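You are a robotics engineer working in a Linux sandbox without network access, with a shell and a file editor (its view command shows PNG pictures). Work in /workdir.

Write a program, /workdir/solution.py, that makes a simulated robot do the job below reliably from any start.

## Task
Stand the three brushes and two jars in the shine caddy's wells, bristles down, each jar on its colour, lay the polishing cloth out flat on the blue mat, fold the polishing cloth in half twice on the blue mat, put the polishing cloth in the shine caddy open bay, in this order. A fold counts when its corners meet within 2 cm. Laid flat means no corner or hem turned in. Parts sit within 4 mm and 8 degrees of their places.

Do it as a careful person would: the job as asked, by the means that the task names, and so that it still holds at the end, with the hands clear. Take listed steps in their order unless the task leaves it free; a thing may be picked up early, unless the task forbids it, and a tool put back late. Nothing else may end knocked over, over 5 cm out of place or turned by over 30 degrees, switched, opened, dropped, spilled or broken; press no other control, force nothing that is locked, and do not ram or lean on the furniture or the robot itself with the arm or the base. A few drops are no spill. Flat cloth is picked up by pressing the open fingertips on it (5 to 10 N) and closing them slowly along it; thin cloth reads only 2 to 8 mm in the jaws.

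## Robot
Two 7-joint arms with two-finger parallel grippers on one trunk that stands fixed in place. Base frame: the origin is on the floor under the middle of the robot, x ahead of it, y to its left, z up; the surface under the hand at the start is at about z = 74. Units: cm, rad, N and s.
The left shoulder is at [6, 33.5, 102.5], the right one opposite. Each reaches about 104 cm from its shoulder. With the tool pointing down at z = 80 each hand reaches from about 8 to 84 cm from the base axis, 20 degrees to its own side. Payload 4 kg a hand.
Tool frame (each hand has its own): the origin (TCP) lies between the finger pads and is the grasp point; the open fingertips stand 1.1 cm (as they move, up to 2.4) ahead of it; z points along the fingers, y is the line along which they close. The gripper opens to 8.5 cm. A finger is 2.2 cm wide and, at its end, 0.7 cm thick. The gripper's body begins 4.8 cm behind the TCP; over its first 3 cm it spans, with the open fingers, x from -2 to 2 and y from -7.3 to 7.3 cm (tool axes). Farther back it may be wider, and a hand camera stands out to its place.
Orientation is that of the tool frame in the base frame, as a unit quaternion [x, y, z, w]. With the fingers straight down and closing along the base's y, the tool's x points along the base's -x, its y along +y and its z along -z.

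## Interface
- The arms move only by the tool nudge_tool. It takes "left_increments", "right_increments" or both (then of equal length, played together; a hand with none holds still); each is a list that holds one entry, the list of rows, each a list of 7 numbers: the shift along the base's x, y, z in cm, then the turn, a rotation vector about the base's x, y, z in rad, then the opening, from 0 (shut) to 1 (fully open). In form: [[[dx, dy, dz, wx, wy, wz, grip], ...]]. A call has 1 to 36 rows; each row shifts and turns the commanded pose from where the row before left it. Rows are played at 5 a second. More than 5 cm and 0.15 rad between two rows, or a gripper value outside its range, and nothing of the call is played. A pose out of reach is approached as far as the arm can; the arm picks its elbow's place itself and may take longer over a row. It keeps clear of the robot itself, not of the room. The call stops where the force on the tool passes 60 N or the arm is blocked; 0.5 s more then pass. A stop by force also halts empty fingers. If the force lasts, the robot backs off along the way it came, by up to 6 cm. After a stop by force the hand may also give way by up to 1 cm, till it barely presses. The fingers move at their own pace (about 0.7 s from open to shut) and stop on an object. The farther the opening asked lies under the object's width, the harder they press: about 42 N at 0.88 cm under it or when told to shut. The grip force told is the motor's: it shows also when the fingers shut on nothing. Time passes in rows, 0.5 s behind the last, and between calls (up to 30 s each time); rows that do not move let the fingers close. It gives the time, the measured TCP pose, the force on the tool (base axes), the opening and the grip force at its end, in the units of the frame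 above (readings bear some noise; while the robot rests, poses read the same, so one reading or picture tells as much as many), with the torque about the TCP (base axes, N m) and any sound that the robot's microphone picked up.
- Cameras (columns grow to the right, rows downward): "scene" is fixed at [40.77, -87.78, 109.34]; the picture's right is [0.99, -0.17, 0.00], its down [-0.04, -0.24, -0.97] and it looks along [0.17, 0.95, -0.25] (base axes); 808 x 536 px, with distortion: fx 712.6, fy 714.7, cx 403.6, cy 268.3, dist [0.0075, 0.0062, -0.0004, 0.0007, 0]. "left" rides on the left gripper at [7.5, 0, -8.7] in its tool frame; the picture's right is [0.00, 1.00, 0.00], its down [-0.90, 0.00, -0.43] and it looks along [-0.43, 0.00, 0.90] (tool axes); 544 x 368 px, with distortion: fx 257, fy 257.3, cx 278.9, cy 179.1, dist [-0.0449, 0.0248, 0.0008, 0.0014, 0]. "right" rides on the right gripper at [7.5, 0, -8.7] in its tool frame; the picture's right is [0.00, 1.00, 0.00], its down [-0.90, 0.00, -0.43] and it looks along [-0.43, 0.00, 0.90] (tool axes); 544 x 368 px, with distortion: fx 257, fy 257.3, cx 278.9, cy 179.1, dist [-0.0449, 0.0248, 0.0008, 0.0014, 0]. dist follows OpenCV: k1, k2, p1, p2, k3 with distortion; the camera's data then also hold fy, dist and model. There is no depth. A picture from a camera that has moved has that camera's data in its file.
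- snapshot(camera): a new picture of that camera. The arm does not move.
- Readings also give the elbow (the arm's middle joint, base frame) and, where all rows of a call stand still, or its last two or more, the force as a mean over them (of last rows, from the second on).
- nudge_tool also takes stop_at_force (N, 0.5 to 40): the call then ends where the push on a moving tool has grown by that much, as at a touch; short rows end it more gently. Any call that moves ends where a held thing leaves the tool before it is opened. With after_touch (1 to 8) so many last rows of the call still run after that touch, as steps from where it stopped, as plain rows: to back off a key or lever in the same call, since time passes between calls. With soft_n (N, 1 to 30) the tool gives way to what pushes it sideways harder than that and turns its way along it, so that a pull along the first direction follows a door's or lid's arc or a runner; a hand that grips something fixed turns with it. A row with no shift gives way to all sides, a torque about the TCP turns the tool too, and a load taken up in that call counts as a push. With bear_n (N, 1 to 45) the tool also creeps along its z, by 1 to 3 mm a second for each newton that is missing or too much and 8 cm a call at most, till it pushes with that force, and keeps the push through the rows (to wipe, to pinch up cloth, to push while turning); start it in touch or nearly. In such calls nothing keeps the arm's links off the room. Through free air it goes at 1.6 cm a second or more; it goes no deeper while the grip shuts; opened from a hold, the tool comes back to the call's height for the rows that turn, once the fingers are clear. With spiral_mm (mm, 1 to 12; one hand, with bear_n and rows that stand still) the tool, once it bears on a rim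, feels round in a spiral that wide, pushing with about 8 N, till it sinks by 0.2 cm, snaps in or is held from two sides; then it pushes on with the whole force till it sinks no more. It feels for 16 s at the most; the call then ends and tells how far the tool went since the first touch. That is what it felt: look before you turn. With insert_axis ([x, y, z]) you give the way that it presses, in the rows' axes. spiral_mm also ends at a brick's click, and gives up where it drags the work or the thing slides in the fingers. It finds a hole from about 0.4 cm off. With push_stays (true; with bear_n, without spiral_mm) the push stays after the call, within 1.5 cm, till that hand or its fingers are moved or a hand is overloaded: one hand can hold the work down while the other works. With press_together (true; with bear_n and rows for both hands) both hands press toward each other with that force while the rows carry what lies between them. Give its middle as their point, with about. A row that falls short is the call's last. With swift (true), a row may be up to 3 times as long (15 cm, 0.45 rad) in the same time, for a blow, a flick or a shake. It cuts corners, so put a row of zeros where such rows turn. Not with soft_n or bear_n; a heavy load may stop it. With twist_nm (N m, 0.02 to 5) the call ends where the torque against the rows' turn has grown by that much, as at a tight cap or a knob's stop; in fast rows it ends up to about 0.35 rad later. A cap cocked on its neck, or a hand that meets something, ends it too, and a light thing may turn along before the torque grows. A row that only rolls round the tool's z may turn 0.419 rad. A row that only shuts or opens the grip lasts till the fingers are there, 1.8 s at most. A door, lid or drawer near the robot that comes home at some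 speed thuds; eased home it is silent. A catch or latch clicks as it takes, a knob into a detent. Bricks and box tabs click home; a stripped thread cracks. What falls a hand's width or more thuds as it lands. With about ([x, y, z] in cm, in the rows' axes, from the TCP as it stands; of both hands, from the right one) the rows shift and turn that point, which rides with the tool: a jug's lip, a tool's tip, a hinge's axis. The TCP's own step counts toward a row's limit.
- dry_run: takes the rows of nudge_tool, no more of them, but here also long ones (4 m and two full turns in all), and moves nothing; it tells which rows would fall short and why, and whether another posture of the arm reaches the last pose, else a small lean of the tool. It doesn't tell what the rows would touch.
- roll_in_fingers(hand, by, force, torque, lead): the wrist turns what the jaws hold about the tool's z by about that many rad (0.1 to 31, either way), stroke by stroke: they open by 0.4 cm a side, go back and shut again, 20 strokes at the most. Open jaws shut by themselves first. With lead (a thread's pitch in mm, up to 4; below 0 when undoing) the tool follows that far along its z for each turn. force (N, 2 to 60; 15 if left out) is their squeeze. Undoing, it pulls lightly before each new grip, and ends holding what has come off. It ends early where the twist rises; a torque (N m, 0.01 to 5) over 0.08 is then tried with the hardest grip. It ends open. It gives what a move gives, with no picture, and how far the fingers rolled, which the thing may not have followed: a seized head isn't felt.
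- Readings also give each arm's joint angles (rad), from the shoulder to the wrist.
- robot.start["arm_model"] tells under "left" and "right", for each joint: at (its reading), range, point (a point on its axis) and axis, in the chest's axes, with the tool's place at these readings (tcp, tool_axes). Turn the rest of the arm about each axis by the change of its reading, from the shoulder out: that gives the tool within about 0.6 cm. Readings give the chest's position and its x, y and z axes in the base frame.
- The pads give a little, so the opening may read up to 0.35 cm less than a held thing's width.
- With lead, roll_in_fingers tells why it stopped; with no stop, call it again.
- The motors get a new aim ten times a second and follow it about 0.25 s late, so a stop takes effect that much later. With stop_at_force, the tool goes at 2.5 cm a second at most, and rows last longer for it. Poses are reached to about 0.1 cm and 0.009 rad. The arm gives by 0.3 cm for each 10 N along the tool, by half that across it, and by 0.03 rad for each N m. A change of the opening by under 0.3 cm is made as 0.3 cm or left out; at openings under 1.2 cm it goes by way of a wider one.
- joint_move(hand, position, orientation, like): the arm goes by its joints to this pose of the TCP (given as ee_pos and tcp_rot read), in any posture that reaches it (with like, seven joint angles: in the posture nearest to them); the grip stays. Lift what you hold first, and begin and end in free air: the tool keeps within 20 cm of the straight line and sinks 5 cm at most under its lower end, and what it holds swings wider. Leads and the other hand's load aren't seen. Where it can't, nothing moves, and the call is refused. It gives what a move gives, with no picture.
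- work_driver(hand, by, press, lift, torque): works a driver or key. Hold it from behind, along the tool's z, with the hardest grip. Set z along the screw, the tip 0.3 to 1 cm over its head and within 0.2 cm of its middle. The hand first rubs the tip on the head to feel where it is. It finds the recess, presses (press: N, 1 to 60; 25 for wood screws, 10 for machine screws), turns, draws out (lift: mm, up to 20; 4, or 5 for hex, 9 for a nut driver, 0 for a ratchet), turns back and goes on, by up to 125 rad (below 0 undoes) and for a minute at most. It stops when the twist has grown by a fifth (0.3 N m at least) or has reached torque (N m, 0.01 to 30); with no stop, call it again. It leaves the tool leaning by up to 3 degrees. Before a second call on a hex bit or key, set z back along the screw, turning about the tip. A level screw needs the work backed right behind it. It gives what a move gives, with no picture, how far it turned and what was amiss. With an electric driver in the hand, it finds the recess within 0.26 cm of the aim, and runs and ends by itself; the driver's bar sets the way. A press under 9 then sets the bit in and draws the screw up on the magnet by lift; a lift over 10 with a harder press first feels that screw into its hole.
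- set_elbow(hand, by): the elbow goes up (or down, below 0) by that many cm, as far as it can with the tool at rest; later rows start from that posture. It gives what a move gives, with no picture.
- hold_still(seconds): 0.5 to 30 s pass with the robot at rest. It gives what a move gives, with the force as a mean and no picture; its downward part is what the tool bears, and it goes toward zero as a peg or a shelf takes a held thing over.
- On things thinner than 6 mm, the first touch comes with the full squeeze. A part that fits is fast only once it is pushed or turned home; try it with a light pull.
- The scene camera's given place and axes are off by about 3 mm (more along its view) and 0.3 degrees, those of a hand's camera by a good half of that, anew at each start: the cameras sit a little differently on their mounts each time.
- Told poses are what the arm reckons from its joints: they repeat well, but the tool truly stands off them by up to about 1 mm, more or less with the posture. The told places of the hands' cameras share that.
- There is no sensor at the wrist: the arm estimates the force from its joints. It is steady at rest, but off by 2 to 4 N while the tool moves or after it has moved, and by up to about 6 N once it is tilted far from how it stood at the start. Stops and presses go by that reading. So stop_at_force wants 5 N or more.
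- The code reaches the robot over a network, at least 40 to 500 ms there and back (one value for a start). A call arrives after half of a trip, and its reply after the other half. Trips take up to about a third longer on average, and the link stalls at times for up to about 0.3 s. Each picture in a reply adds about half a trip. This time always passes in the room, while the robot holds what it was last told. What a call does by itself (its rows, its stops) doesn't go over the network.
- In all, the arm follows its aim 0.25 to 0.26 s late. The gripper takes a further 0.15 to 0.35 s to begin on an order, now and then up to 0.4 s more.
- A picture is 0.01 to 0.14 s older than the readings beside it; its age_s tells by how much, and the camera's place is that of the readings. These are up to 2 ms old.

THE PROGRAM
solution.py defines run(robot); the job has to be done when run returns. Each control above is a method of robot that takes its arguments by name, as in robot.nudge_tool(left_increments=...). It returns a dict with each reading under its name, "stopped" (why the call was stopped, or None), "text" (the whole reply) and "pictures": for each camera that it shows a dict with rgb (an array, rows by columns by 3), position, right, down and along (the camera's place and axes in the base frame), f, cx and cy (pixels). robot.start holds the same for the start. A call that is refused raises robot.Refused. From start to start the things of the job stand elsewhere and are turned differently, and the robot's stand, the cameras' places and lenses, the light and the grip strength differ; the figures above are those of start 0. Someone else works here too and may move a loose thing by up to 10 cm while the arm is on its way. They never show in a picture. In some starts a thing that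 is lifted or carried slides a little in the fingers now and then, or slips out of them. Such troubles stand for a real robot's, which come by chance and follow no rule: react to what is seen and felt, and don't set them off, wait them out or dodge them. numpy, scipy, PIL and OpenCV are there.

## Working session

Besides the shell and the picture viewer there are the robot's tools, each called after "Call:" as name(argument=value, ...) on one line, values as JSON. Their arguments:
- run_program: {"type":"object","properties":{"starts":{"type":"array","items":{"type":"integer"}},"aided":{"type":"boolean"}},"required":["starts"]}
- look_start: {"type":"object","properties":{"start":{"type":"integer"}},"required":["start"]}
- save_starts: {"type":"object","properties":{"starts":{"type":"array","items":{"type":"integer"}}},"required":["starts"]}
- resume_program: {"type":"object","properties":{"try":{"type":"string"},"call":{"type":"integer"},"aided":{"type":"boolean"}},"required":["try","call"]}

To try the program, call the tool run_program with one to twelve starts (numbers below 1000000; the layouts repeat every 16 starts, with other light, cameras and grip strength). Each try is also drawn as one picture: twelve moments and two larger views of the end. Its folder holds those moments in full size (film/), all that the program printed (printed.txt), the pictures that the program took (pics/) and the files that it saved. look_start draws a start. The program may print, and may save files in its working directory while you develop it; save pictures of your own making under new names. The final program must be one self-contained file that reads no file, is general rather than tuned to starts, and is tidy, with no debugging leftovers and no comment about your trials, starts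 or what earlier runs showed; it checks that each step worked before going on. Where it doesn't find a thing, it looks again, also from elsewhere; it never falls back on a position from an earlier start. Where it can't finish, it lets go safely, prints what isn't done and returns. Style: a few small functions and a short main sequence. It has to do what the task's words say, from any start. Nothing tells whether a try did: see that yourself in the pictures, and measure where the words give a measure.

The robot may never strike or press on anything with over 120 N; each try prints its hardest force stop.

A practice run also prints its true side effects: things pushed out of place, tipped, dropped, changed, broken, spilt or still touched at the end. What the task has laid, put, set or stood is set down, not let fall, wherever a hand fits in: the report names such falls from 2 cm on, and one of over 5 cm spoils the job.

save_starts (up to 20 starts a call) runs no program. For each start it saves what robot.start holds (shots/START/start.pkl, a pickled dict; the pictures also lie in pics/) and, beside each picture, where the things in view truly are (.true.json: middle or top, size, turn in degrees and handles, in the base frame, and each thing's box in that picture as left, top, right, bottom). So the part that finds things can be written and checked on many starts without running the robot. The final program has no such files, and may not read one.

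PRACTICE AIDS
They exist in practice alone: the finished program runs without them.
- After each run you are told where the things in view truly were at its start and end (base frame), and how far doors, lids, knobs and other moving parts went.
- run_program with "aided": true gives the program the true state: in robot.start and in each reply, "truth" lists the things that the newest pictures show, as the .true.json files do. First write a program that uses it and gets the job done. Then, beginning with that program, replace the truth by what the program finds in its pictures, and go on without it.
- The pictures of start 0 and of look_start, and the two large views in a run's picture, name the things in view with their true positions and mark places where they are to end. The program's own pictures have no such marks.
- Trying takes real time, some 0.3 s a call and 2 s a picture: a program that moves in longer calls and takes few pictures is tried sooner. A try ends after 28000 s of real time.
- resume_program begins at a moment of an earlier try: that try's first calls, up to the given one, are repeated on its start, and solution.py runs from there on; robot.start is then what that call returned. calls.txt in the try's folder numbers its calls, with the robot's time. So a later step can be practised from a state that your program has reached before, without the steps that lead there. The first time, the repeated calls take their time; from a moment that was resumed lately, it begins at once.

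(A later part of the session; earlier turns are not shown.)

View /workdir/v/a.png

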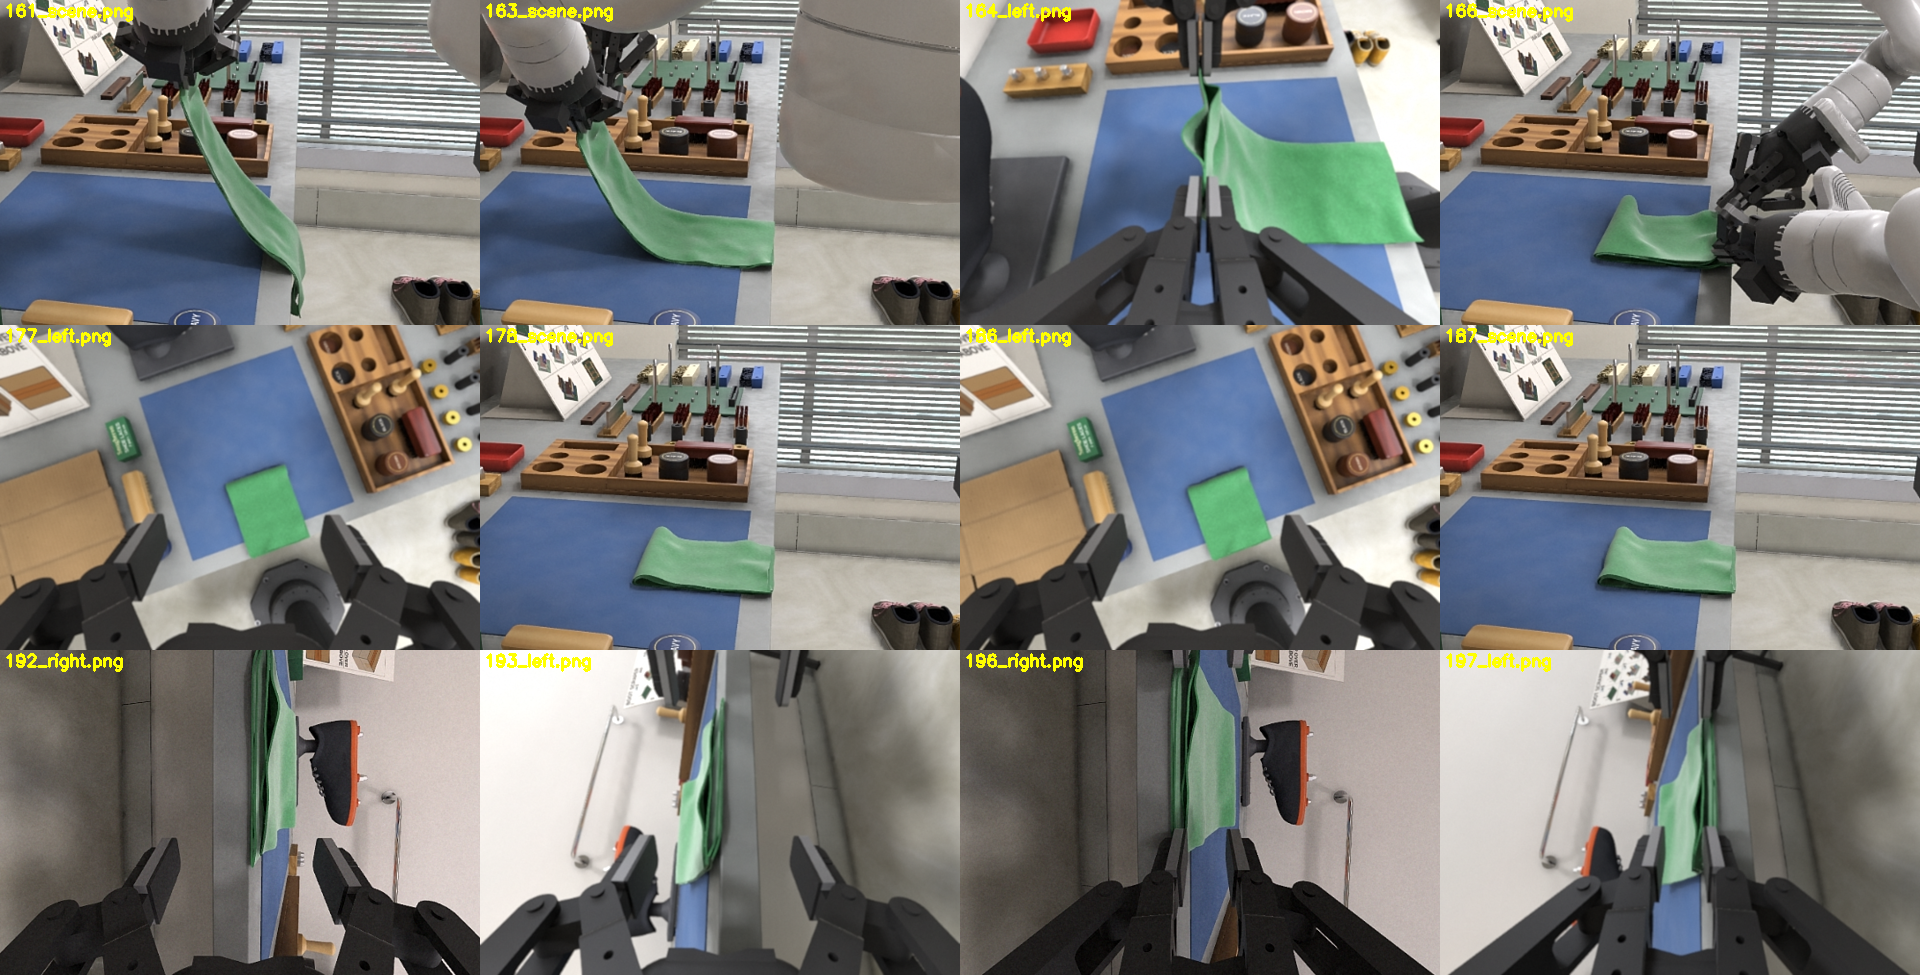

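```bash
cd /workdir; cat src/motion.py src/vision.py src/cloth.py
```

```text
from collections import namedtuple

import cv2
import numpy as np
from scipy.optimize import least_squares
from scipy.spatial.transform import Rotation

HANDS = ("left", "right")
OTHER = {"left": "right", "right": "left"}
SIDE = {"left": 1, "right": -1}
TABLE = 74.0
MAT = TABLE + 0.1
OPEN = 8.5
WRIST_TO_TCP = 30.95
WRIST_REACH = 71.5
CAMERA_ON_TOP = Rotation.from_quat([1, 0, 0, 0])
UP = np.array([0.0, 0.0, 1.0])
CAMERA = np.array([7.5, 0.0, -8.7])


class Failed(Exception):
    """A step did not work out."""


# ---------------------------------------------------------------- geometry

def unit(v):
    return np.asarray(v, float) / (np.linalg.norm(v) + 1e-9)


def heading(degrees):
    return np.array([np.cos(np.radians(degrees)), np.sin(np.radians(degrees))])


def bearing(v):
    return np.degrees(np.arctan2(v[1], v[0]))


def wrap(degrees, period=360):
    return (degrees + period / 2) % period - period / 2


def at(xy, z):
    return np.array([xy[0], xy[1], z], float)


def aim(yaw=0, lean=0, roll=0):
    """Tool pointing down, camera on the far side, leaning forward along the yaw (degrees)."""
    return Rotation.from_euler("ZXY", [yaw, roll, -lean], degrees=True) * CAMERA_ON_TOP


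def angles(turn):
    yaw, roll, pitch = (turn * CAMERA_ON_TOP.inv()).as_euler("ZXY", degrees=True)
    return np.array([yaw, -pitch, roll])


def shoulder(hand):
    return np.array([6.0, 33.5 * SIDE[hand], 102.5])


def reaches(hand, point, turn):
    wrist = point - WRIST_TO_TCP * turn.apply(UP)
    return np.linalg.norm(wrist - shoulder(hand)) < WRIST_REACH


def least_lean(hand, points, yaw, least=0):
    """The smallest lean with which the hand reaches all the points, or None."""
    for lean in range(least, 56):
        if all(reaches(hand, p, aim(yaw, lean)) for p in points):
            return lean
    return None


def tip_ahead(gap):
    """How far the fingertips stand ahead of the TCP at this opening."""
    return 2.4 - 1.3 * (gap / OPEN) ** 2


# ---------------------------------------------------------------- arms

class Arms:
    """Moves both hands along straight legs and keeps track of their commanded poses."""

    def __init__(self, robot):
        self.robot = robot
        self.reading = robot.start
        self.place, self.turn, self.gap = {}, {}, {}
        self.camera_shift = {hand: 0.0 for hand in HANDS}
        for hand in HANDS:
            self.sync(hand)
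            self.gap[hand] = OPEN

    def sync(self, hand):
        self.place[hand] = self.tcp(hand)
        self.turn[hand] = Rotation.from_quat(self.reading[hand + "_tcp_rot"])

    def tcp(self, hand):
        return np.array(self.reading[hand + "_ee_pos"], float)

    def width(self, hand):
        return self.reading[hand + "_finger_gap"]

    def force(self, hand):
        return np.array(self.reading[hand + "_ft_force"], float)

    def look(self, camera):
        picture = dict(self.robot.snapshot(camera=camera)["pictures"][camera])
        picture["position"] = np.array(picture["position"]) + self.camera_shift.get(camera, 0) * np.array(picture["right"])
        return picture

    def play(self, rows, **options):
        """Plays rows for one or both hands; True if all of them were played in full."""
        for first in range(0, len(next(iter(rows.values()))), 36):
            part = {hand: np.array(own[first:first + 36], float) for hand, own in rows.items()}
            self.reading = self.robot.nudge_tool(
                **{hand + "_increments": [own.tolist()] for hand, own in part.items()}, **options)
            cut = bool(self.reading["stopped"]) or "out of reach" in self.reading["text"]
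            for hand, own in part.items():
                self.place[hand] = self.place[hand] + own[:, :3].sum(0)
                for row in own:
                    self.turn[hand] = Rotation.from_rotvec(row[3:6]) * self.turn[hand]
                self.gap[hand] = own[-1, 6] * OPEN
                if cut or np.linalg.norm(self.place[hand] - self.tcp(hand)) > 0.8:
                    self.sync(hand)
            if cut:
                return False
        return True

    def move(self, *legs, step=4.0, ease=False, rest=0, **options):
        """Each leg maps hands to (place, turn, gap), where None or a missing item means no change."""
        hands = [hand for hand in HANDS if any(hand in leg for leg in legs)]
        now = {hand: (self.place[hand], self.turn[hand], self.gap[hand]) for hand in hands}
        rows = {hand: [] for hand in hands}
        for leg in legs:
            goal = {hand: [old if new is None else new for old, new in
                           zip(now[hand], [*leg.get(hand, ()), None, None, None])] for hand in hands}
            count = max(self.rows_needed(now[hand], goal[hand], step) for hand in hands)
            share = np.linspace(0, 1, int(np.ceil(count * (1.6 if ease else 1))) + 1)
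            if ease:
                share = (1 - np.cos(np.pi * share)) / 2
            for hand in hands:
                rows[hand] += self.rows_between(now[hand], goal[hand], share)
            now = goal
        for hand in hands:
            rows[hand] += [[0] * 6 + [now[hand][2] / OPEN]] * rest
        return self.play(rows, **options)

    @staticmethod
    def rows_needed(start, goal, step):
        yaw, lean, roll = np.abs(angles(goal[1]) - angles(start[1]))
        return max(1, np.linalg.norm(np.subtract(goal[0], start[0])) / step, (np.hypot(yaw, lean) + roll) / 8.2)

    @staticmethod
    def rows_between(start, goal, share):
        shifts = np.outer(np.diff(share), np.subtract(goal[0], start[0]))
        turns = [aim(*((1 - s) * angles(start[1]) + s * angles(goal[1]))) for s in share]
        return [[*shift, *(after * before.inv()).as_rotvec(), goal[2] / OPEN]
                for shift, before, after in zip(shifts, turns, turns[1:])]

    def raise_elbows(self, hands=HANDS):
        for hand in hands:
            self.reading = self.robot.set_elbow(hand=hand, by=30)

    def fell_short(self):
        return not self.reading["stopped"] or "blocked" in self.reading["text"]

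    def twisted(self, hand):
        joints = self.reading[hand + "_joint angles"]
        return abs(joints[4]) > 1.6 or abs(joints[6]) > 2.4

    def untwist(self, hand, place, turn):
        """Brings an arm whose wrist has flipped over back to its usual posture, at a pose in free air."""
        print("## untwist", hand, self.reading[hand + "_joint angles"])
        try:
            self.reading = self.robot.joint_move(hand=hand, position=list(place), orientation=turn.as_quat().tolist(),
                                                 like=[0, 0.5, 0, 1.7, 0, 0.6, 0])
        except self.robot.Refused:
            print("## refused")
        self.sync(hand)

    def turn_cameras_up(self):
        """Half a turn of each wrist, the way its joint allows, so that leaning lifts the camera."""
        self.play({hand: [[0, 0, 0, 0, 0, np.sign(self.reading[hand + "_joint angles"][6]) * SIDE[hand] * np.pi / 8, 1]] * 8
                   for hand in HANDS})


# ---------------------------------------------------------------- pictures

def project(picture, points):
    """Pixel coordinates of points given in the base frame."""
    ray = np.asarray(points, float) - picture["position"]
    depth = np.maximum(ray @ picture["along"], 1e-3)
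    x = np.clip(ray @ picture["right"] / depth, -2, 2)
    y = np.clip(ray @ picture["down"] / depth, -2, 2)
    k1, k2, p1, p2, k3 = picture["dist"]
    r2 = x * x + y * y
    gain = 1 + r2 * (k1 + r2 * (k2 + r2 * k3))
    u = x * gain + 2 * p1 * x * y + p2 * (r2 + 2 * x * x)
    v = y * gain + 2 * p2 * x * y + p1 * (r2 + 2 * y * y)
    return np.stack([picture["f"] * u + picture["cx"], picture["fy"] * v + picture["cy"]], -1)


def rays(picture, pixels):
    """Unit directions in the base frame of the lines of sight through the pixels."""
    lens = np.array([[picture["f"], 0, picture["cx"]], [0, picture["fy"], picture["cy"]], [0, 0, 1]])
    flat = cv2.undistortPoints(np.asarray(pixels, float).reshape(-1, 1, 2), lens, np.asarray(picture["dist"], float))
    sight = flat[:, 0] @ np.array([picture["right"], picture["down"]]) + picture["along"]
    return sight / np.linalg.norm(sight, axis=1, keepdims=True)


def sample(picture, points):
    """Colours that the picture shows at a 2-D array of points; black outside it."""
    pixels = project(picture, points).astype(np.float32)
    return cv2.remap(picture["rgb"], pixels[..., 0], pixels[..., 1], cv2.INTER_LINEAR)


class Plan:
    """A picture redrawn as a map of the level plane at height z."""

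    def __init__(self, picture, z, low, high, cell=0.1):
        self.low, self.cell = np.array(low, float), cell
        x, y = np.meshgrid(np.arange(low[0], high[0], cell), np.arange(low[1], high[1], cell))
        self.xy = np.dstack([x, y])
        self.rgb = sample(picture, np.dstack([x, y, np.full_like(x, z)]))

    def lookup(self, layer, spots):
        """The values of a layer of this map at spots given in cm."""
        cells = np.clip(np.round((spots - self.low) / self.cell).astype(int), 0, np.array(layer.shape[1::-1]) - 1)
        return layer[cells[..., 1], cells[..., 0]]

    def outlines(self, mask, least_area):
        """Outlines of the mask's patches in cm, the largest first."""
        mask = cv2.morphologyEx(mask.astype(np.uint8), cv2.MORPH_OPEN, np.ones((3, 3), np.uint8))
        found = cv2.findContours(mask, cv2.RETR_EXTERNAL, cv2.CHAIN_APPROX_NONE)[0]
        found = [c[:, 0] * self.cell + self.low for c in found]
        return sorted((c for c in found if area(c) > least_area), key=area, reverse=True)


def area(outline):
    return cv2.contourArea(outline.astype(np.float32))


def disc(radius):
    return cv2.getStructuringElement(cv2.MORPH_ELLIPSE, (2 * radius + 1, 2 * radius + 1))


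def channels(rgb):
    return cv2.split(cv2.GaussianBlur(rgb, (0, 0), 1.0).astype(np.float32) + 4)


def green(rgb):
    r, g, b = channels(rgb)
    return (g > 1.17 * r) & (g > 1.04 * b) & (g > 25)


def blue(rgb):
    r, g, b = channels(rgb)
    return (b > 1.45 * r) & (b > 1.2 * g) & (b > 40)



# ---------------------------------------------------------------- seeing the cloth

CLOTH_LONG, CLOTH_SHORT = 33.0, 25.7
ROUNDS = 12
LIMIT = [1e9]
DEEP = [True]
RING = np.array([heading(a) for a in range(0, 360, 4)])


class Mat:
    """The blue mat: the middle of its free part and the y of its left edge."""

    def __init__(self, middle, left):
        self.middle, self.left = np.array(middle, float), left

    def above(self, ahead, aside, height):
        return at(self.middle + [ahead, aside], MAT + height)


class Cloth:
    """The cloth as one picture from above shows it."""

    def __init__(self, picture, mat, z=MAT + 0.15):
        self.plan = Plan(picture, z, mat.middle - [24, 42], (mat.middle[0] + 26, mat.left + 2))
        self.mask = green(self.plan.rgb)
        found = self.plan.outlines(self.mask, 8)
        if not found:
            raise Failed("the cloth is not in sight")
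        self.outline, self.rims = found[0], np.vstack(found)

    def around(self, tips, radius):
        """Which points of a ring around each tip lie on the cloth."""
        return self.plan.lookup(self.mask, np.asarray(tips)[..., None, :] + radius * RING)

    def inward(self, tip):
        return unit(RING[self.around(tip, 3.0)].sum(0))

    def tip_along(self, way, near=None):
        """The farthest point along a direction, of the whole outline or of its part near a spot."""
        part = self.outline if near is None else self.rims[np.linalg.norm(self.rims - near, axis=1) < 4]
        if not len(part):
            raise Failed("the cloth's corner is not where it was")
        return part[np.argmax(part @ way)]

    def corner(self, ahead, aside):
        return self.tip_along(np.array([ahead, aside], float))

    def creases(self):
        """A map of how much the shading changes near each spot of the cloth."""
        shade = np.log(cv2.GaussianBlur(self.plan.rgb[..., 1].astype(np.float32) + 10, (0, 0), 1.5))
        inner = cv2.erode(self.mask.astype(np.uint8), disc(5)).astype(np.float32)
        change = np.hypot(*np.gradient(shade, self.plan.cell)) * inner
        return cv2.GaussianBlur(change, (0, 0), 12) / (cv2.GaussianBlur(inner, (0, 0), 12) + 1e-3)

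    def bluntness(self, tips):
        """How far the outline at each tip is from that of a square corner."""
        return sum(np.abs(self.around(tips, radius).mean(-1) - 0.26) for radius in (1.5, 3, 4.5))

    def distance(self, spots):
        return np.linalg.norm(np.asarray(spots)[:, None] - self.outline, axis=2).min(1)

    def across(self, ends):
        """The direction from the line between two tips into the cloth."""
        way = heading(bearing(ends["left"] - ends["right"]) + 90)
        return way * np.sign(way @ (self.outline.mean(0) - ends["left"]))

    def doubt(self, ends, length):
        """How unlike a bare hem of that length the outline between two tips is: a true one seldom scores over 3."""
        tips = np.array([ends["left"], ends["right"]])
        spots = np.linspace(*tips, 14)
        blunt = self.bluntness(tips).sum()
        creased = self.plan.lookup(self.creases(), spots[1:-1] + 1.5 * self.across(ends)).mean()
        return 0.5 * abs(np.linalg.norm(tips[0] - tips[1]) - length) + 0.5 * self.distance(spots).max() + 3 * blunt + 8 * creased

    def frame(self):
        """Where straight lines along the four sides meet: far left, near left, near right and far right."""
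        box = cv2.boxPoints(cv2.minAreaRect(self.outline.astype(np.float32)))
        box = sorted(box, key=lambda corner: bearing(corner - box.mean(0)) % 360)
        lines = []
        for start, end in zip(np.roll(box, 1, 0), box):
            along, aside = ((self.outline - (start + end) / 2) @ axes_of([0, 0, 0, bearing(end - start)]).T).T
            side = self.outline[(np.abs(along) < 0.38 * np.linalg.norm(end - start)) & (np.abs(aside) < 3.5)]
            dx, dy, x, y = cv2.fitLine((side if len(side) > 9 else np.array([start, end])).astype(np.float32), cv2.DIST_L1, 0, 0.01, 0.01)[:, 0]
            lines.append(np.cross([x, y, 1], [x + dx, y + dy, 1]))
        meetings = np.cross(lines, np.roll(lines, -1, 0))
        return meetings[:, :2] / meetings[:, 2:]


def park(hand, mat):
    """Beside the mat, looking across it."""
    return [50, mat.middle[1] + 30 * SIDE[hand], 102], aim(-30 * SIDE[hand], 30), OPEN


def survey(arms, hand, spot, height=36):
    """A picture from above the spot with the fingers out of the way."""
    yaw = np.clip(bearing(spot - shoulder(hand)[:2]), -20, 20)
    reach(arms, {hand: (at(spot - 0.36 * height * heading(yaw), MAT + height), aim(yaw, 30), OPEN)})
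    return arms.look(hand)


def find_mat(arms):
    for spot in ([70, 8], [66, 16], [66, -2]):
        plan = Plan(survey(arms, "left", np.array(spot, float)), MAT, (42, -35), (100, 50), 0.2)
        for outline in plan.outlines(blue(plan.rgb), 300):
            size = np.ptp(outline, axis=0)
< truncated lines 367-505 >
...e cloth leaves the fingers flat."""
    along, across = unit(ends[OTHER[hand]] - ends[hand]), cloth.across(ends)
    turn, inset = (aim(bearing(along), 25), 0.9) if along[0] > -0.7 else (aim(bearing(-along), 40), 2.0)
    grips = [(inset * along + 0.3 * across, 3.0), ((inset + 0.3) * along + 0.9 * across, 3.4), ((inset + 0.7) * along + 2 * across, 4.0)]
    if DEEP[0]: grips = [((inset + 0.3 * k) * along + (2.0 + 0.3 * k) * across, 2.8 + 0.4 * k) for k in range(3)]
    take(arms, hand, mat, ends[hand], unit(along + across), turn, grips)


def pair(centre, span, left, right, line=90):
    """Both hands with the given turns, their fingertips this far apart along a line through the centre."""
    half = at(span / 2 * heading(line), 0)
    return {"left": tips_at(centre + half, left), "right": tips_at(centre - half, right)}


def abreast(centre, span, lean, toe_in=25):
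    """The hands side by side, leaning away from the robot."""
    return pair(centre, span, aim(-toe_in, lean), aim(toe_in, lean))


def facing(centre, span, tilt, lean=25, line=90):
    """The hands side by side with their pads in one plane, which is tilted away from the robot."""
    return pair(centre, span, aim(line - 180, lean, tilt), aim(line, lean, -tilt), line)


def in_line(centre, span, tilt):
    """The left hand beyond the right one, which is tilted to the left to make room for it."""
    return pair(centre, span, aim(0, 42), aim(0, 25, tilt), 0)


def held_span(arms):
    return np.linalg.norm(fingertips(arms, "left") - fingertips(arms, "right"))


def stretch(arms, pose, full, slack=33):
    """Lifts the cloth to a pose, given as a function of the span, and draws it out; the span that is just slack."""
    span = np.clip(held_span(arms), 12, min(full, slack))
    reach(arms, {hand: (arms.place[hand] + 6 * UP,) for hand in HANDS}, pose(span), step=3)
    if span < full - 0.3:
        reach(arms, pose(full), step=0.4, stop_at_force=5)
    return held_span(arms) - (1.0 if arms.reading["stopped"] else 0)


def set_down(arms, mat):
    """Lays whatever the hands still hold on the mat and opens them."""
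    holders = [hand for hand in HANDS if holds_cloth(arms, hand)][:1]
    others = [hand for hand in HANDS if hand not in holders]
    arms.move({hand: (None, None, 4.5) for hand in others}, rest=1)
    arms.move({hand: (at(arms.place[hand][:2] + [-3, 6 * SIDE[hand]], max(arms.place[hand][2], MAT + 20)),) for hand in others})
    for hand in holders:
        if arms.place[hand][2] > MAT + 9:
            arms.move({hand: (mat.above(-19, 0, 36), aim(-30 * SIDE[hand], 35))}, {hand: (mat.above(4, 0, 12),)}, {hand: (mat.above(4, 0, 4),)}, step=2)
        arms.move({hand: (None, None, 4.5)}, rest=1)
        arms.move({hand: (at(arms.place[hand], MAT + 20),)})


# ---------------------------------------------------------------- laying the cloth out

def lay_sideways(arms, mat, span):
    """Lets the cloth hang from the long edge held and draws it over the mat from left to right."""
    ahead, left = span / 2 - 14.5, mat.left - mat.middle[1]
    reach(arms, in_line(mat.above(ahead, left - 3, 29), span, 40), step=3)
    reach(arms, in_line(mat.above(ahead, left, 27), span, 40), ease=True, rest=3)
    mark(arms, f"hanging {span:.1f}")
    if DEEP[0]:
        reach(arms, in_line(mat.above(ahead, left, 22.5), span, 40), in_line(mat.above(ahead, left - 4, 21), span, 35),
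              in_line(mat.above(ahead, -6.5, 4), span, 25), in_line(mat.above(ahead, -8.8, 2.6), span, 20), step=1.5)
        for hand in HANDS:
            unpinch(arms, hand, heading(-90))
        return
    reach(arms, in_line(mat.above(ahead, left, 23.5), span, 40), in_line(mat.above(ahead, left - 4, 22), span, 35),
          in_line(mat.above(ahead, -7.5, 3.5), span, 25), in_line(mat.above(ahead, -10.5, 1.2), span, 20), step=1.5)
    let_go(arms, HANDS, 2.6)


def lay_towards(arms, mat, span):
    """Lets the cloth hang from the short edge held and draws it over the mat, towards the robot."""
    reach(arms, facing(mat.above(18.5, 0, 35), span, 52), ease=True, rest=3, step=3)
    mark(arms, f"hanging {span:.1f}")
    if DEEP[0]:
        reach(arms, facing(mat.above(18.5, 0, 30), span, 51), facing(mat.above(14.5, 0, 28.5), span, 46),
              facing(mat.above(0, 0, 14.5), span, 28), facing(mat.above(-11, 0, 4), span, 10),
              facing(mat.above(-13.4, 0, 2.4), span, 0), step=1.5)
        for hand in HANDS:
            unpinch(arms, hand, heading(180))
        return
    reach(arms, facing(mat.above(18.5, 0, 31), span, 51), facing(mat.above(14.5, 0, 29.5), span, 46),
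          facing(mat.above(0, 0, 15.5), span, 28), facing(mat.above(-12, 0, 3.5), span, 10),
          facing(mat.above(-15.6, 0, 1.0), span, 10), step=1.5)
    let_go(arms, HANDS, 3)


def take_neatest_corner(arms, mat, cloth, tried):
    """Pinches the tip that looks most like a lone corner and has not been tried; the hand that holds it."""
    tips = cloth.outline[::3]
    flaws = cloth.bluntness(tips) + cloth.plan.lookup(cloth.creases(), tips) + 0.1 * (tips[:, 0] - mat.middle[0] - 14).clip(0)
    tip = next((tip for tip in tips[np.argsort(flaws)] if apart(tip, tried, 4)), tips[0])
    tried.append(tip)
    hand = "left" if tip[1] > mat.middle[1] - 4 else "right"
    reach(arms, {OTHER[hand]: park(OTHER[hand], mat)})
    take_tip(arms, hand, mat, cloth, tip)
    return hand


def trail(arms, hand, mat):
    """Lets the cloth hang from one hand and draws it over the mat, so that its lowest corner trails; the way drawn."""
    side = SIDE[hand]
    reach(arms, {hand: (at(arms.place[hand], max(arms.place[hand][2], MAT + 17)),), OTHER[hand]: park(OTHER[hand], mat)})
    reach(arms, {hand: (mat.above(-13, -8 * side, 45), aim(-45 * side, 45))}, ease=True, rest=4)
    reach(arms, {hand: (mat.above(-8, -5 * side, 38),)}, {hand: (mat.above(16, 9 * side, 16), aim(-40 * side, 42))}, step=2)
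    return unit([29, 17 * side])


def take_diagonal(arms, mat, holder):
    """From one tip in a hand to two opposite corners, one in each hand; the span between them."""
    for _ in range(4):
        way, taker = trail(arms, holder, mat), OTHER[holder]
        yaw = -45 * SIDE[taker]
        reach(arms, {taker: (mat.above(-7, 0, 24) - at(8 * heading(yaw), 0), aim(yaw, 28), OPEN)})
        cloth = Cloth(arms.look(taker), mat)
        tip = cloth.tip_along(-way)
        length = np.linalg.norm(fingertips(arms, holder) - at(tip, MAT))
        mark(arms, f"trailed {length:.1f}")
        take_tip(arms, taker, mat, cloth, tip)
        span = stretch(arms, lambda span: abreast(mat.above(2, 0, 25), span, 40), 37)
        mark(arms, f"diagonal {span:.1f}")
        if span > 34.8:
            break
        arms.move({holder: (None, None, 4.0)}, rest=1)
        holder = taker
    else:
        raise Failed("the cloth does not open")
    return span


def take_short_edge(arms, mat, span):
    """Lays the cloth down from its diagonal and moves one hand to the corner that is nearer to the other hand."""
    reach(arms, abreast(mat.above(15, 0, 22), span - 1, 42), ease=True, rest=2)
    reach(arms, abreast(mat.above(11, 0, 17), span - 1, 42), abreast(mat.above(-3, 0, 7), span - 2, 42),
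          abreast(mat.above(-13, 0, 3), min(span - 2, 33), 45), step=2)
    mark(arms, "laid diagonal")
    tip = max((Cloth(arms.look(hand), mat).corner(1, 0) for hand in HANDS), key=lambda tip: tip[0])
    free = "right" if tip[1] > mat.middle[1] else "left"
    let_go(arms, [free])
    cloth = Cloth(survey(arms, free, mat.middle + [0, 3 * SIDE[free]], 26), mat)
    take_tip(arms, free, mat, cloth, cloth.tip_along(heading(0), tip))
    mark(arms, "took corner")


def open_up(arms, mat, cloth, tried):
    """Works the hands to the ends of a short edge and draws the cloth over the mat, away from the robot."""
    take_short_edge(arms, mat, take_diagonal(arms, mat, take_neatest_corner(arms, mat, cloth, tried)))
    span = stretch(arms, lambda span: abreast(mat.above(-6, 0, 36), span, 40), 33, 18)
    mark(arms, f"edge {span:.1f}")
    reach(arms, abreast(mat.above(-19, 0, 35), span, 20), ease=True, rest=4)
    reach(arms, abreast(mat.above(-19, 0, 31.5), span, 20), abreast(mat.above(-15, 0, 30), span, 20),
          abreast(mat.above(-2, 0, 18), span, 35, 15), abreast(mat.above(11, 0, 5.5), span, 35, 0),
          abreast(mat.above(14.5, 0, 1.8), span, 38, 0), step=1.5)
    let_go(arms, HANDS)


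def lay_by_near_hem(arms, mat, cloth, ends):
    for hand in HANDS:
        take_hem_end(arms, hand, mat, cloth, ends)
    mark(arms, f"took near {held_span(arms):.1f}")
    lay_towards(arms, mat, stretch(arms, lambda span: facing(mat.above(-5, 0, 36), span, 20), CLOTH_SHORT - 4.7 - 0.5 * DEEP[0]))


def lay_by_side_hem(arms, mat, cloth, ends):
    reach(arms, {"left": park("left", mat)})
    take_hem_end(arms, "right", mat, cloth, ends)
    reach(arms, {"right": tips_at(fingertips(arms, "right") + [0, 0, 3.5], aim(0, 25, 40))})
    take_hem_end(arms, "left", mat, cloth, ends)
    mark(arms, f"took side {held_span(arms):.1f}")
    lay_sideways(arms, mat, stretch(arms, lambda span: in_line(mat.above(0, 6, 28), span, 40), CLOTH_LONG - 4.2 - 0.7 * DEEP[0]))


def sides_of(frame):
    return np.linalg.norm(frame - np.roll(frame, -1, 0), axis=1)


def flaw(cloth):
    """How far the outline is from that of the whole cloth lying lengthwise, in cm; under 1 it lies flat."""
    frame = cloth.frame()
    dents = cloth.distance(np.vstack(np.linspace(frame, np.roll(frame, -1, 0), 12)[2:-2]))
    short = [CLOTH_LONG - 0.3, CLOTH_SHORT - 0.2] * 2 - sides_of(frame)
    print("## flaw", frame.mean(0).round(1), sides_of(frame).round(1), cloth.distance(frame).round(1), dents.max().round(1), round(area(cloth.outline)))
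    return max(short.max(), 1.25 * cloth.distance(frame).max(), 1.25 * dents.max(), 20 * (1 - area(cloth.outline) / (CLOTH_LONG * CLOTH_SHORT)))


def smooth_corner(arms, hand, mat, corner, edges):
    """Pins the cloth with one fingertip and strokes its corner outwards with the other."""
    outward = unit(edges.sum(0))
    yaw = wrap(bearing(outward) + 90, 180)
    turn = aim(yaw, least_lean(hand, [at(corner, MAT + 7)], yaw) or 0, 2 * np.sign(heading(yaw + 90) @ outward))
    reach(arms, {hand: (tcp_over(corner, turn, 6) + 5 * UP - 4 * turn.apply(UP), turn, 7)})
    print("## hand corner")
    cloth = Cloth(arms.look(hand), mat)
    corner = np.linalg.solve(edges, [cloth.tip_along(edge, corner) @ edge for edge in edges])
    reach(arms, {hand: (tcp_over(corner - 5 * outward, turn, 1.3) + 4 * UP, turn, 1.3)})
    touch(arms, hand, corner - 5 * outward, turn, 1.3, 1.6)
    sweep(arms, hand, outward, 6.4)
    print("## swept", arms.force(hand))
    reach(arms, {hand: (arms.place[hand] + 9 * UP,)})


def smooth_corners(arms, mat, cloth):
    frame = cloth.frame()
    arms.raise_elbows()
    for hand, indices in (("left", (0, 1)), ("right", (3, 2))):
        reach(arms, {OTHER[hand]: park(OTHER[hand], mat)})
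        for index in indices:
            smooth_corner(arms, hand, mat, frame[index], np.array([unit(frame[index] - frame[other]) for other in (index - 1, index - 3)]))


def straighten(arms, mat, cloth):
    """Draws a skewed cloth's shorter diagonal out and slides it to the middle of the mat; False if there is no need."""
    frame = cloth.frame()
    skew = np.linalg.norm(frame[0] - frame[2]) - np.linalg.norm(frame[1] - frame[3])
    axes = axes_of([0, 0, 0, bearing(frame[0] + frame[3] - frame[1] - frame[2])])
    print("## skew", round(skew, 1), (frame.mean(0) - mat.middle).round(1), round(bearing(axes[0])))
    if abs(skew) < 0.6 and np.all(np.abs(frame - mat.middle) < [18, mat.left - mat.middle[1] - 0.5]) and abs(axes[0, 1]) < 0.06:
        return False
    ends = dict(zip(HANDS, frame[[1, 3]] if skew > 0 else frame[[0, 2]]))
    way = unit(ends["left"] - ends["right"])
    spots = {hand: ends[hand] - 4.5 * SIDE[hand] * way for hand in HANDS}
    goals = {hand: mat.middle + axes @ (spots[hand] + SIDE[hand] * way * abs(skew) / 2 - frame.mean(0)) for hand in HANDS}
    turns = {hand: aim(0, least_lean(hand, [at(ends[hand], MAT + 7), at(goals[hand], MAT + 7)], 0, 5) or 50) for hand in HANDS}
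    reach(arms, {hand: (tcp_over(spots[hand], turns[hand], 0.1) + 6 * UP, turns[hand], 0.1) for hand in HANDS})
    for hand in HANDS:
        touch(arms, hand, spots[hand], turns[hand], 0.1)
    reach(arms, {hand: (arms.place[hand] + at(goals[hand] - spots[hand], -0.1),) for hand in HANDS}, step=0.4, rest=1)
    reach(arms, {hand: (arms.place[hand] + 8 * UP,) for hand in HANDS})
    return True


def neaten(arms, mat, cloth):
    """Smooths and straightens a cloth that lies open; the cloth as it then lies."""
    smooth_corners(arms, mat, cloth)
    for _ in range(3):
        cloth = see(arms, mat, "ironed")
        if flaw(cloth) > 1.8 or not straighten(arms, mat, cloth):
            return cloth
    return see(arms, mat, "ironed")


def best_hem(cloth, mat, stale):
    """The name and the ends of the barest hem within reach, leaving out the stale ones."""
    ends = {"near": {"left": cloth.corner(-1, 1), "right": cloth.corner(-1, -1)},
            "left": {"left": cloth.corner(1, 1), "right": cloth.corner(-1, 1)},
            "right": {"left": cloth.corner(1, -1), "right": cloth.corner(-1, -1)}}
    doubts = {name: cloth.doubt(tips, CLOTH_SHORT - 0.4 if name == "near" else CLOTH_LONG - 0.5) for name, tips in ends.items()}
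    print("## doubts", *np.round(list(doubts.values()), 1), stale)
    bare = [name for name, tips in ends.items() if name not in stale and doubts[name] < 4.2 and tips["right"][0] < mat.middle[0] - 5
            and abs(wrap(bearing(tips["left"] - tips["right"]) - 90 * (name == "near"))) < 35]
    name = min(bare, key=doubts.get, default=None)
    return name, ends.get(name)


def spread(arms, mat):
    """Lifts and lays out the cloth until it lies flat with its long sides pointing away from the robot."""
    tried, stale, hem, before = [], [], None, 0
    for attempt in range(ROUNDS):
        if arms.reading["time_s"] > LIMIT[0]: break
        try:
            cloth = see(arms, mat, "round")
            if flaw(cloth) < 2.8:
                cloth = neaten(arms, mat, cloth)
                if flaw(cloth) < 1:
                    return cloth
            share = area(cloth.outline) / (CLOTH_LONG * CLOTH_SHORT)
            stale = ["right"] if share > 0.92 else [] if not hem or share > before + 0.05 else [hem] + stale * (share < 0.88)
            (hem, ends), before = best_hem(cloth, mat, stale), share
            print(f"## DO {hem}")
            arms.raise_elbows()
            if hem:
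                (lay_by_near_hem if hem == "near" else lay_by_side_hem)(arms, mat, cloth, ends)
            else:
                open_up(arms, mat, cloth, tried)
        except Failed as trouble:
            print("## trouble", trouble)
            set_down(arms, mat)
    see(arms, mat, "last")
    raise Failed("the cloth could not be laid flat")
```

```bash
cd /workdir; sed -n 95,250p src/cloth.py
```

```text
def survey(arms, hand, spot, height=36):
    """A picture from above the spot with the fingers out of the way."""
    yaw = np.clip(bearing(spot - shoulder(hand)[:2]), -20, 20)
    reach(arms, {hand: (at(spot - 0.36 * height * heading(yaw), MAT + height), aim(yaw, 30), OPEN)})
    return arms.look(hand)


def find_mat(arms):
    for spot in ([70, 8], [66, 16], [66, -2]):
        plan = Plan(survey(arms, "left", np.array(spot, float)), MAT, (42, -35), (100, 50), 0.2)
        for outline in plan.outlines(blue(plan.rgb), 300):
            size = np.ptp(outline, axis=0)
            print("mat", outline.min(0), outline.max(0))
            if 33 < size[0] < 41 and 26 < size[1] < 41:
                side = outline[np.abs(outline[:, 1] - outline[:, 1].max()) < 3]
                right = max(outline[np.abs(outline[:, 0] - x) < 1][:, 1].min() for x in side[:, 0].min() + np.array([3, 8]))
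                return Mat([(side[:, 0].min() + side[:, 0].max()) / 2, (side[:, 1].max() + right) / 2], side[:, 1].max())
    raise Failed("the blue mat was not found")


def centre_cameras(arms, mat):
    """Corrects each hand camera's sideways place so that it sees the jaws on either side of the TCP."""
    reach(arms, {hand: (mat.above(-11, 9 * SIDE[hand], 14), aim(0, 25), 3) for hand in HANDS}, rest=1)
    across = np.arange(0.7, 2.3, 0.01)
    for hand in HANDS:
        picture, edges = arms.look(hand), []
        for side in (1, -1):
            grid = [[x, side * y, tip_ahead(3) - 0.1] for x in np.arange(-0.7, 0.8, 0.1) for y in across]
            shade = np.log(sample(picture, (arms.tcp(hand) + arms.turn[hand].apply(grid)).reshape(15, -1, 3)).max(2) + 12.0).mean(0)
            edges.append(side * across[5 + np.argmax(shade[:-10] - shade[10:])])
        print("## jaws", edges)
        arms.camera_shift[hand] -= np.mean(edges)


def look_at_cloth(arms, mat):
    if any(arms.twisted(hand) for hand in HANDS):
        arms.move({hand: (at(arms.place[hand][:2] + [0, 12 * SIDE[hand]], 102),) for hand in HANDS})
        for hand in filter(arms.twisted, HANDS):
            arms.untwist(hand, *park(hand, mat)[:2])
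    reach(arms, {"right": park("right", mat)})
    return Cloth(survey(arms, "left", mat.middle), mat)


# ---------------------------------------------------------------- handling the cloth

def reach(arms, *legs, **options):
    """A move that is finished with raised elbows if the arms fall short, and that must not lose the cloth."""
    if not arms.move(*legs, **options) and arms.fell_short():
        arms.raise_elbows()
        if not arms.move(legs[-1], **options) and arms.fell_short():
            raise Failed("the hands cannot get there")
    if any(arms.gap[hand] == 0 and not holds_cloth(arms, hand) for hand in HANDS):
        raise Failed("the cloth slipped out of the fingers")


def holds_cloth(arms, hand, least=0.05):
    return arms.gap[hand] == 0 and arms.width(hand) > least


def fingertips(arms, hand):
    return arms.tcp(hand) + tip_ahead(0) * arms.turn[hand].apply(UP)


def tips_at(point, turn):
    """The pose that puts the shut fingertips at the point."""
    return point - tip_ahead(0) * turn.apply(UP), turn


def tcp_over(spot, turn, gap):
    """TCP at which the lowest part of the fingertips meets the mat at the spot."""
    across, along = turn.apply([1, 0, 0]), turn.apply(UP)
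    place = at(spot, MAT) - tip_ahead(gap) * along + 1.1 * np.clip(across[2] / 0.4, -1, 1) * across
    place[2] = MAT - tip_ahead(gap) * along[2] + 1.1 * abs(across[2])
    return place


def touch(arms, hand, spot, turn, gap, height=1.2):
    """Lowers the open fingertips on to the spot from this height."""
    place = tcp_over(spot, turn, gap)
    reach(arms, {hand: (place + height * UP, turn, gap)})
    reach(arms, {hand: (place - 0.8 * UP,)}, step=0.3, stop_at_force=5)
    print("   touch", round(arms.tcp(hand)[2] - place[2], 2))


def pinch(arms, hand, spot, turn, gap=3.2, press=0.2, height=1.2, least=0.05):
    """Presses the open fingertips on the cloth and closes them along it; True if they hold enough of it."""
    touch(arms, hand, spot, turn, gap, height)
    arms.move({hand: (arms.place[hand] - press * UP,)}, {hand: (None, None, 0)}, rest=1)
    arms.move({hand: (arms.place[hand] + (0.5 + press) * UP,)})
    print("## w", hand[0], arms.width(hand))
    if not holds_cloth(arms, hand, least):
        arms.move({hand: (None, None, gap)}, {hand: (arms.place[hand] + 2 * UP,)})
    return holds_cloth(arms, hand)


def sweep(arms, hand, outward, gap):
    """Works the jaws to the opening with the inner fingertip at rest, so that the outer one slides along the cloth."""
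    start, place, along = arms.gap[hand], arms.place[hand], arms.turn[hand].apply(UP)
    gaps = np.linspace(max(start, 1.3), gap, int(abs(gap - start) / 0.5))
    arms.move(*[{hand: (place + at((each - start) / 2 * outward, 0) + (tip_ahead(start) - tip_ahead(each)) * along, None, each)}
                for each in gaps], rest=1)


def unpinch(arms, hand, outward):
    """Sets the pinched ridge down and draws it flat as the fingers open."""
    yaw, lean, _ = angles(arms.turn[hand])
    reach(arms, {hand: tips_at(fingertips(arms, hand), aim(yaw, lean))})
    arms.move({hand: (arms.place[hand] - 3.5 * UP,)}, step=0.4, stop_at_force=5)
    sweep(arms, hand, outward, 4.2)
    reach(arms, {hand: (arms.place[hand] + 4 * UP,)}, {hand: (arms.place[hand] + [-4, 10 * SIDE[hand], 14],)})


def let_go(arms, hands, gap=4.5):
    """Opens the fingers and draws them back, up and outwards."""
    arms.move({hand: (None, None, gap) for hand in hands}, rest=1)
    back = {hand: arms.place[hand] - 4 * arms.turn[hand].apply(UP) + UP for hand in hands}
    reach(arms, {hand: (back[hand],) for hand in hands}, {hand: (back[hand] + [-3, 5 * SIDE[hand], 10],) for hand in hands})


def pinch_turn(hand, spot, inward):
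    """A turn of the tool that reaches the spot and closes about across the inward direction."""
    options = []
    for yaw in SIDE[hand] * np.arange(-95, 60, 5):
        lean = least_lean(hand, [at(spot + 4 * unit(spot - shoulder(hand)[:2]), MAT + 8)], yaw, 18)
        if lean is not None:
            options.append((lean + 0.7 * abs(wrap(yaw - bearing(inward), 180)) + 0.1 * abs(yaw + 20 * SIDE[hand]), yaw, lean))
    if not options:
        raise Failed("the cloth lies out of reach")
    return aim(*min(options)[1:])


def take(arms, hand, mat, tip, inward, turn, grips):
    """Looks at a tip of the cloth from close by and tries the grips, each an offset from it and an opening."""
    for least, (offset, gap) in zip((0.145, 0.145, 0.05), grips):
        reach(arms, {hand: (tcp_over(tip + offset, turn, gap) + 3 * UP - 7 * turn.apply(UP), turn, gap)})
        tip = Cloth(arms.look(hand), mat).tip_along(-inward, tip)
        print("   tip", tip.round(1), inward.round(2), angles(turn).round())
        if pinch(arms, hand, tip + offset, turn, gap, 0.15, 3.5, least):
            return
    raise Failed("the cloth could not be pinched")


def take_tip(arms, hand, mat, cloth, tip):
    """Pinches a tip of the cloth from its two sides."""
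    inward = cloth.inward(tip)
    arms.raise_elbows([hand])
    take(arms, hand, mat, tip, inward, pinch_turn(hand, tip, inward), [(1.3 * inward, 3.2), (1.7 * inward, 3.6), (2.2 * inward, 4.2)])


def take_hem_end(arms, hand, mat, cloth, ends):
    """Pinches across a hem at one of its ends, so that the cloth leaves the fingers flat."""
    along, across = unit(ends[OTHER[hand]] - ends[hand]), cloth.across(ends)
    turn, inset = (aim(bearing(along), 25), 0.9) if along[0] > -0.7 else (aim(bearing(-along), 40), 2.0)
    grips = [(inset * along + 0.3 * across, 3.0), ((inset + 0.3) * along + 0.9 * across, 3.4), ((inset + 0.7) * along + 2 * across, 4.0)]
    if DEEP[0]: grips = [((inset + 0.3 * k) * along + (2.0 + 0.3 * k) * across, 2.8 + 0.4 * k) for k in range(3)]
```

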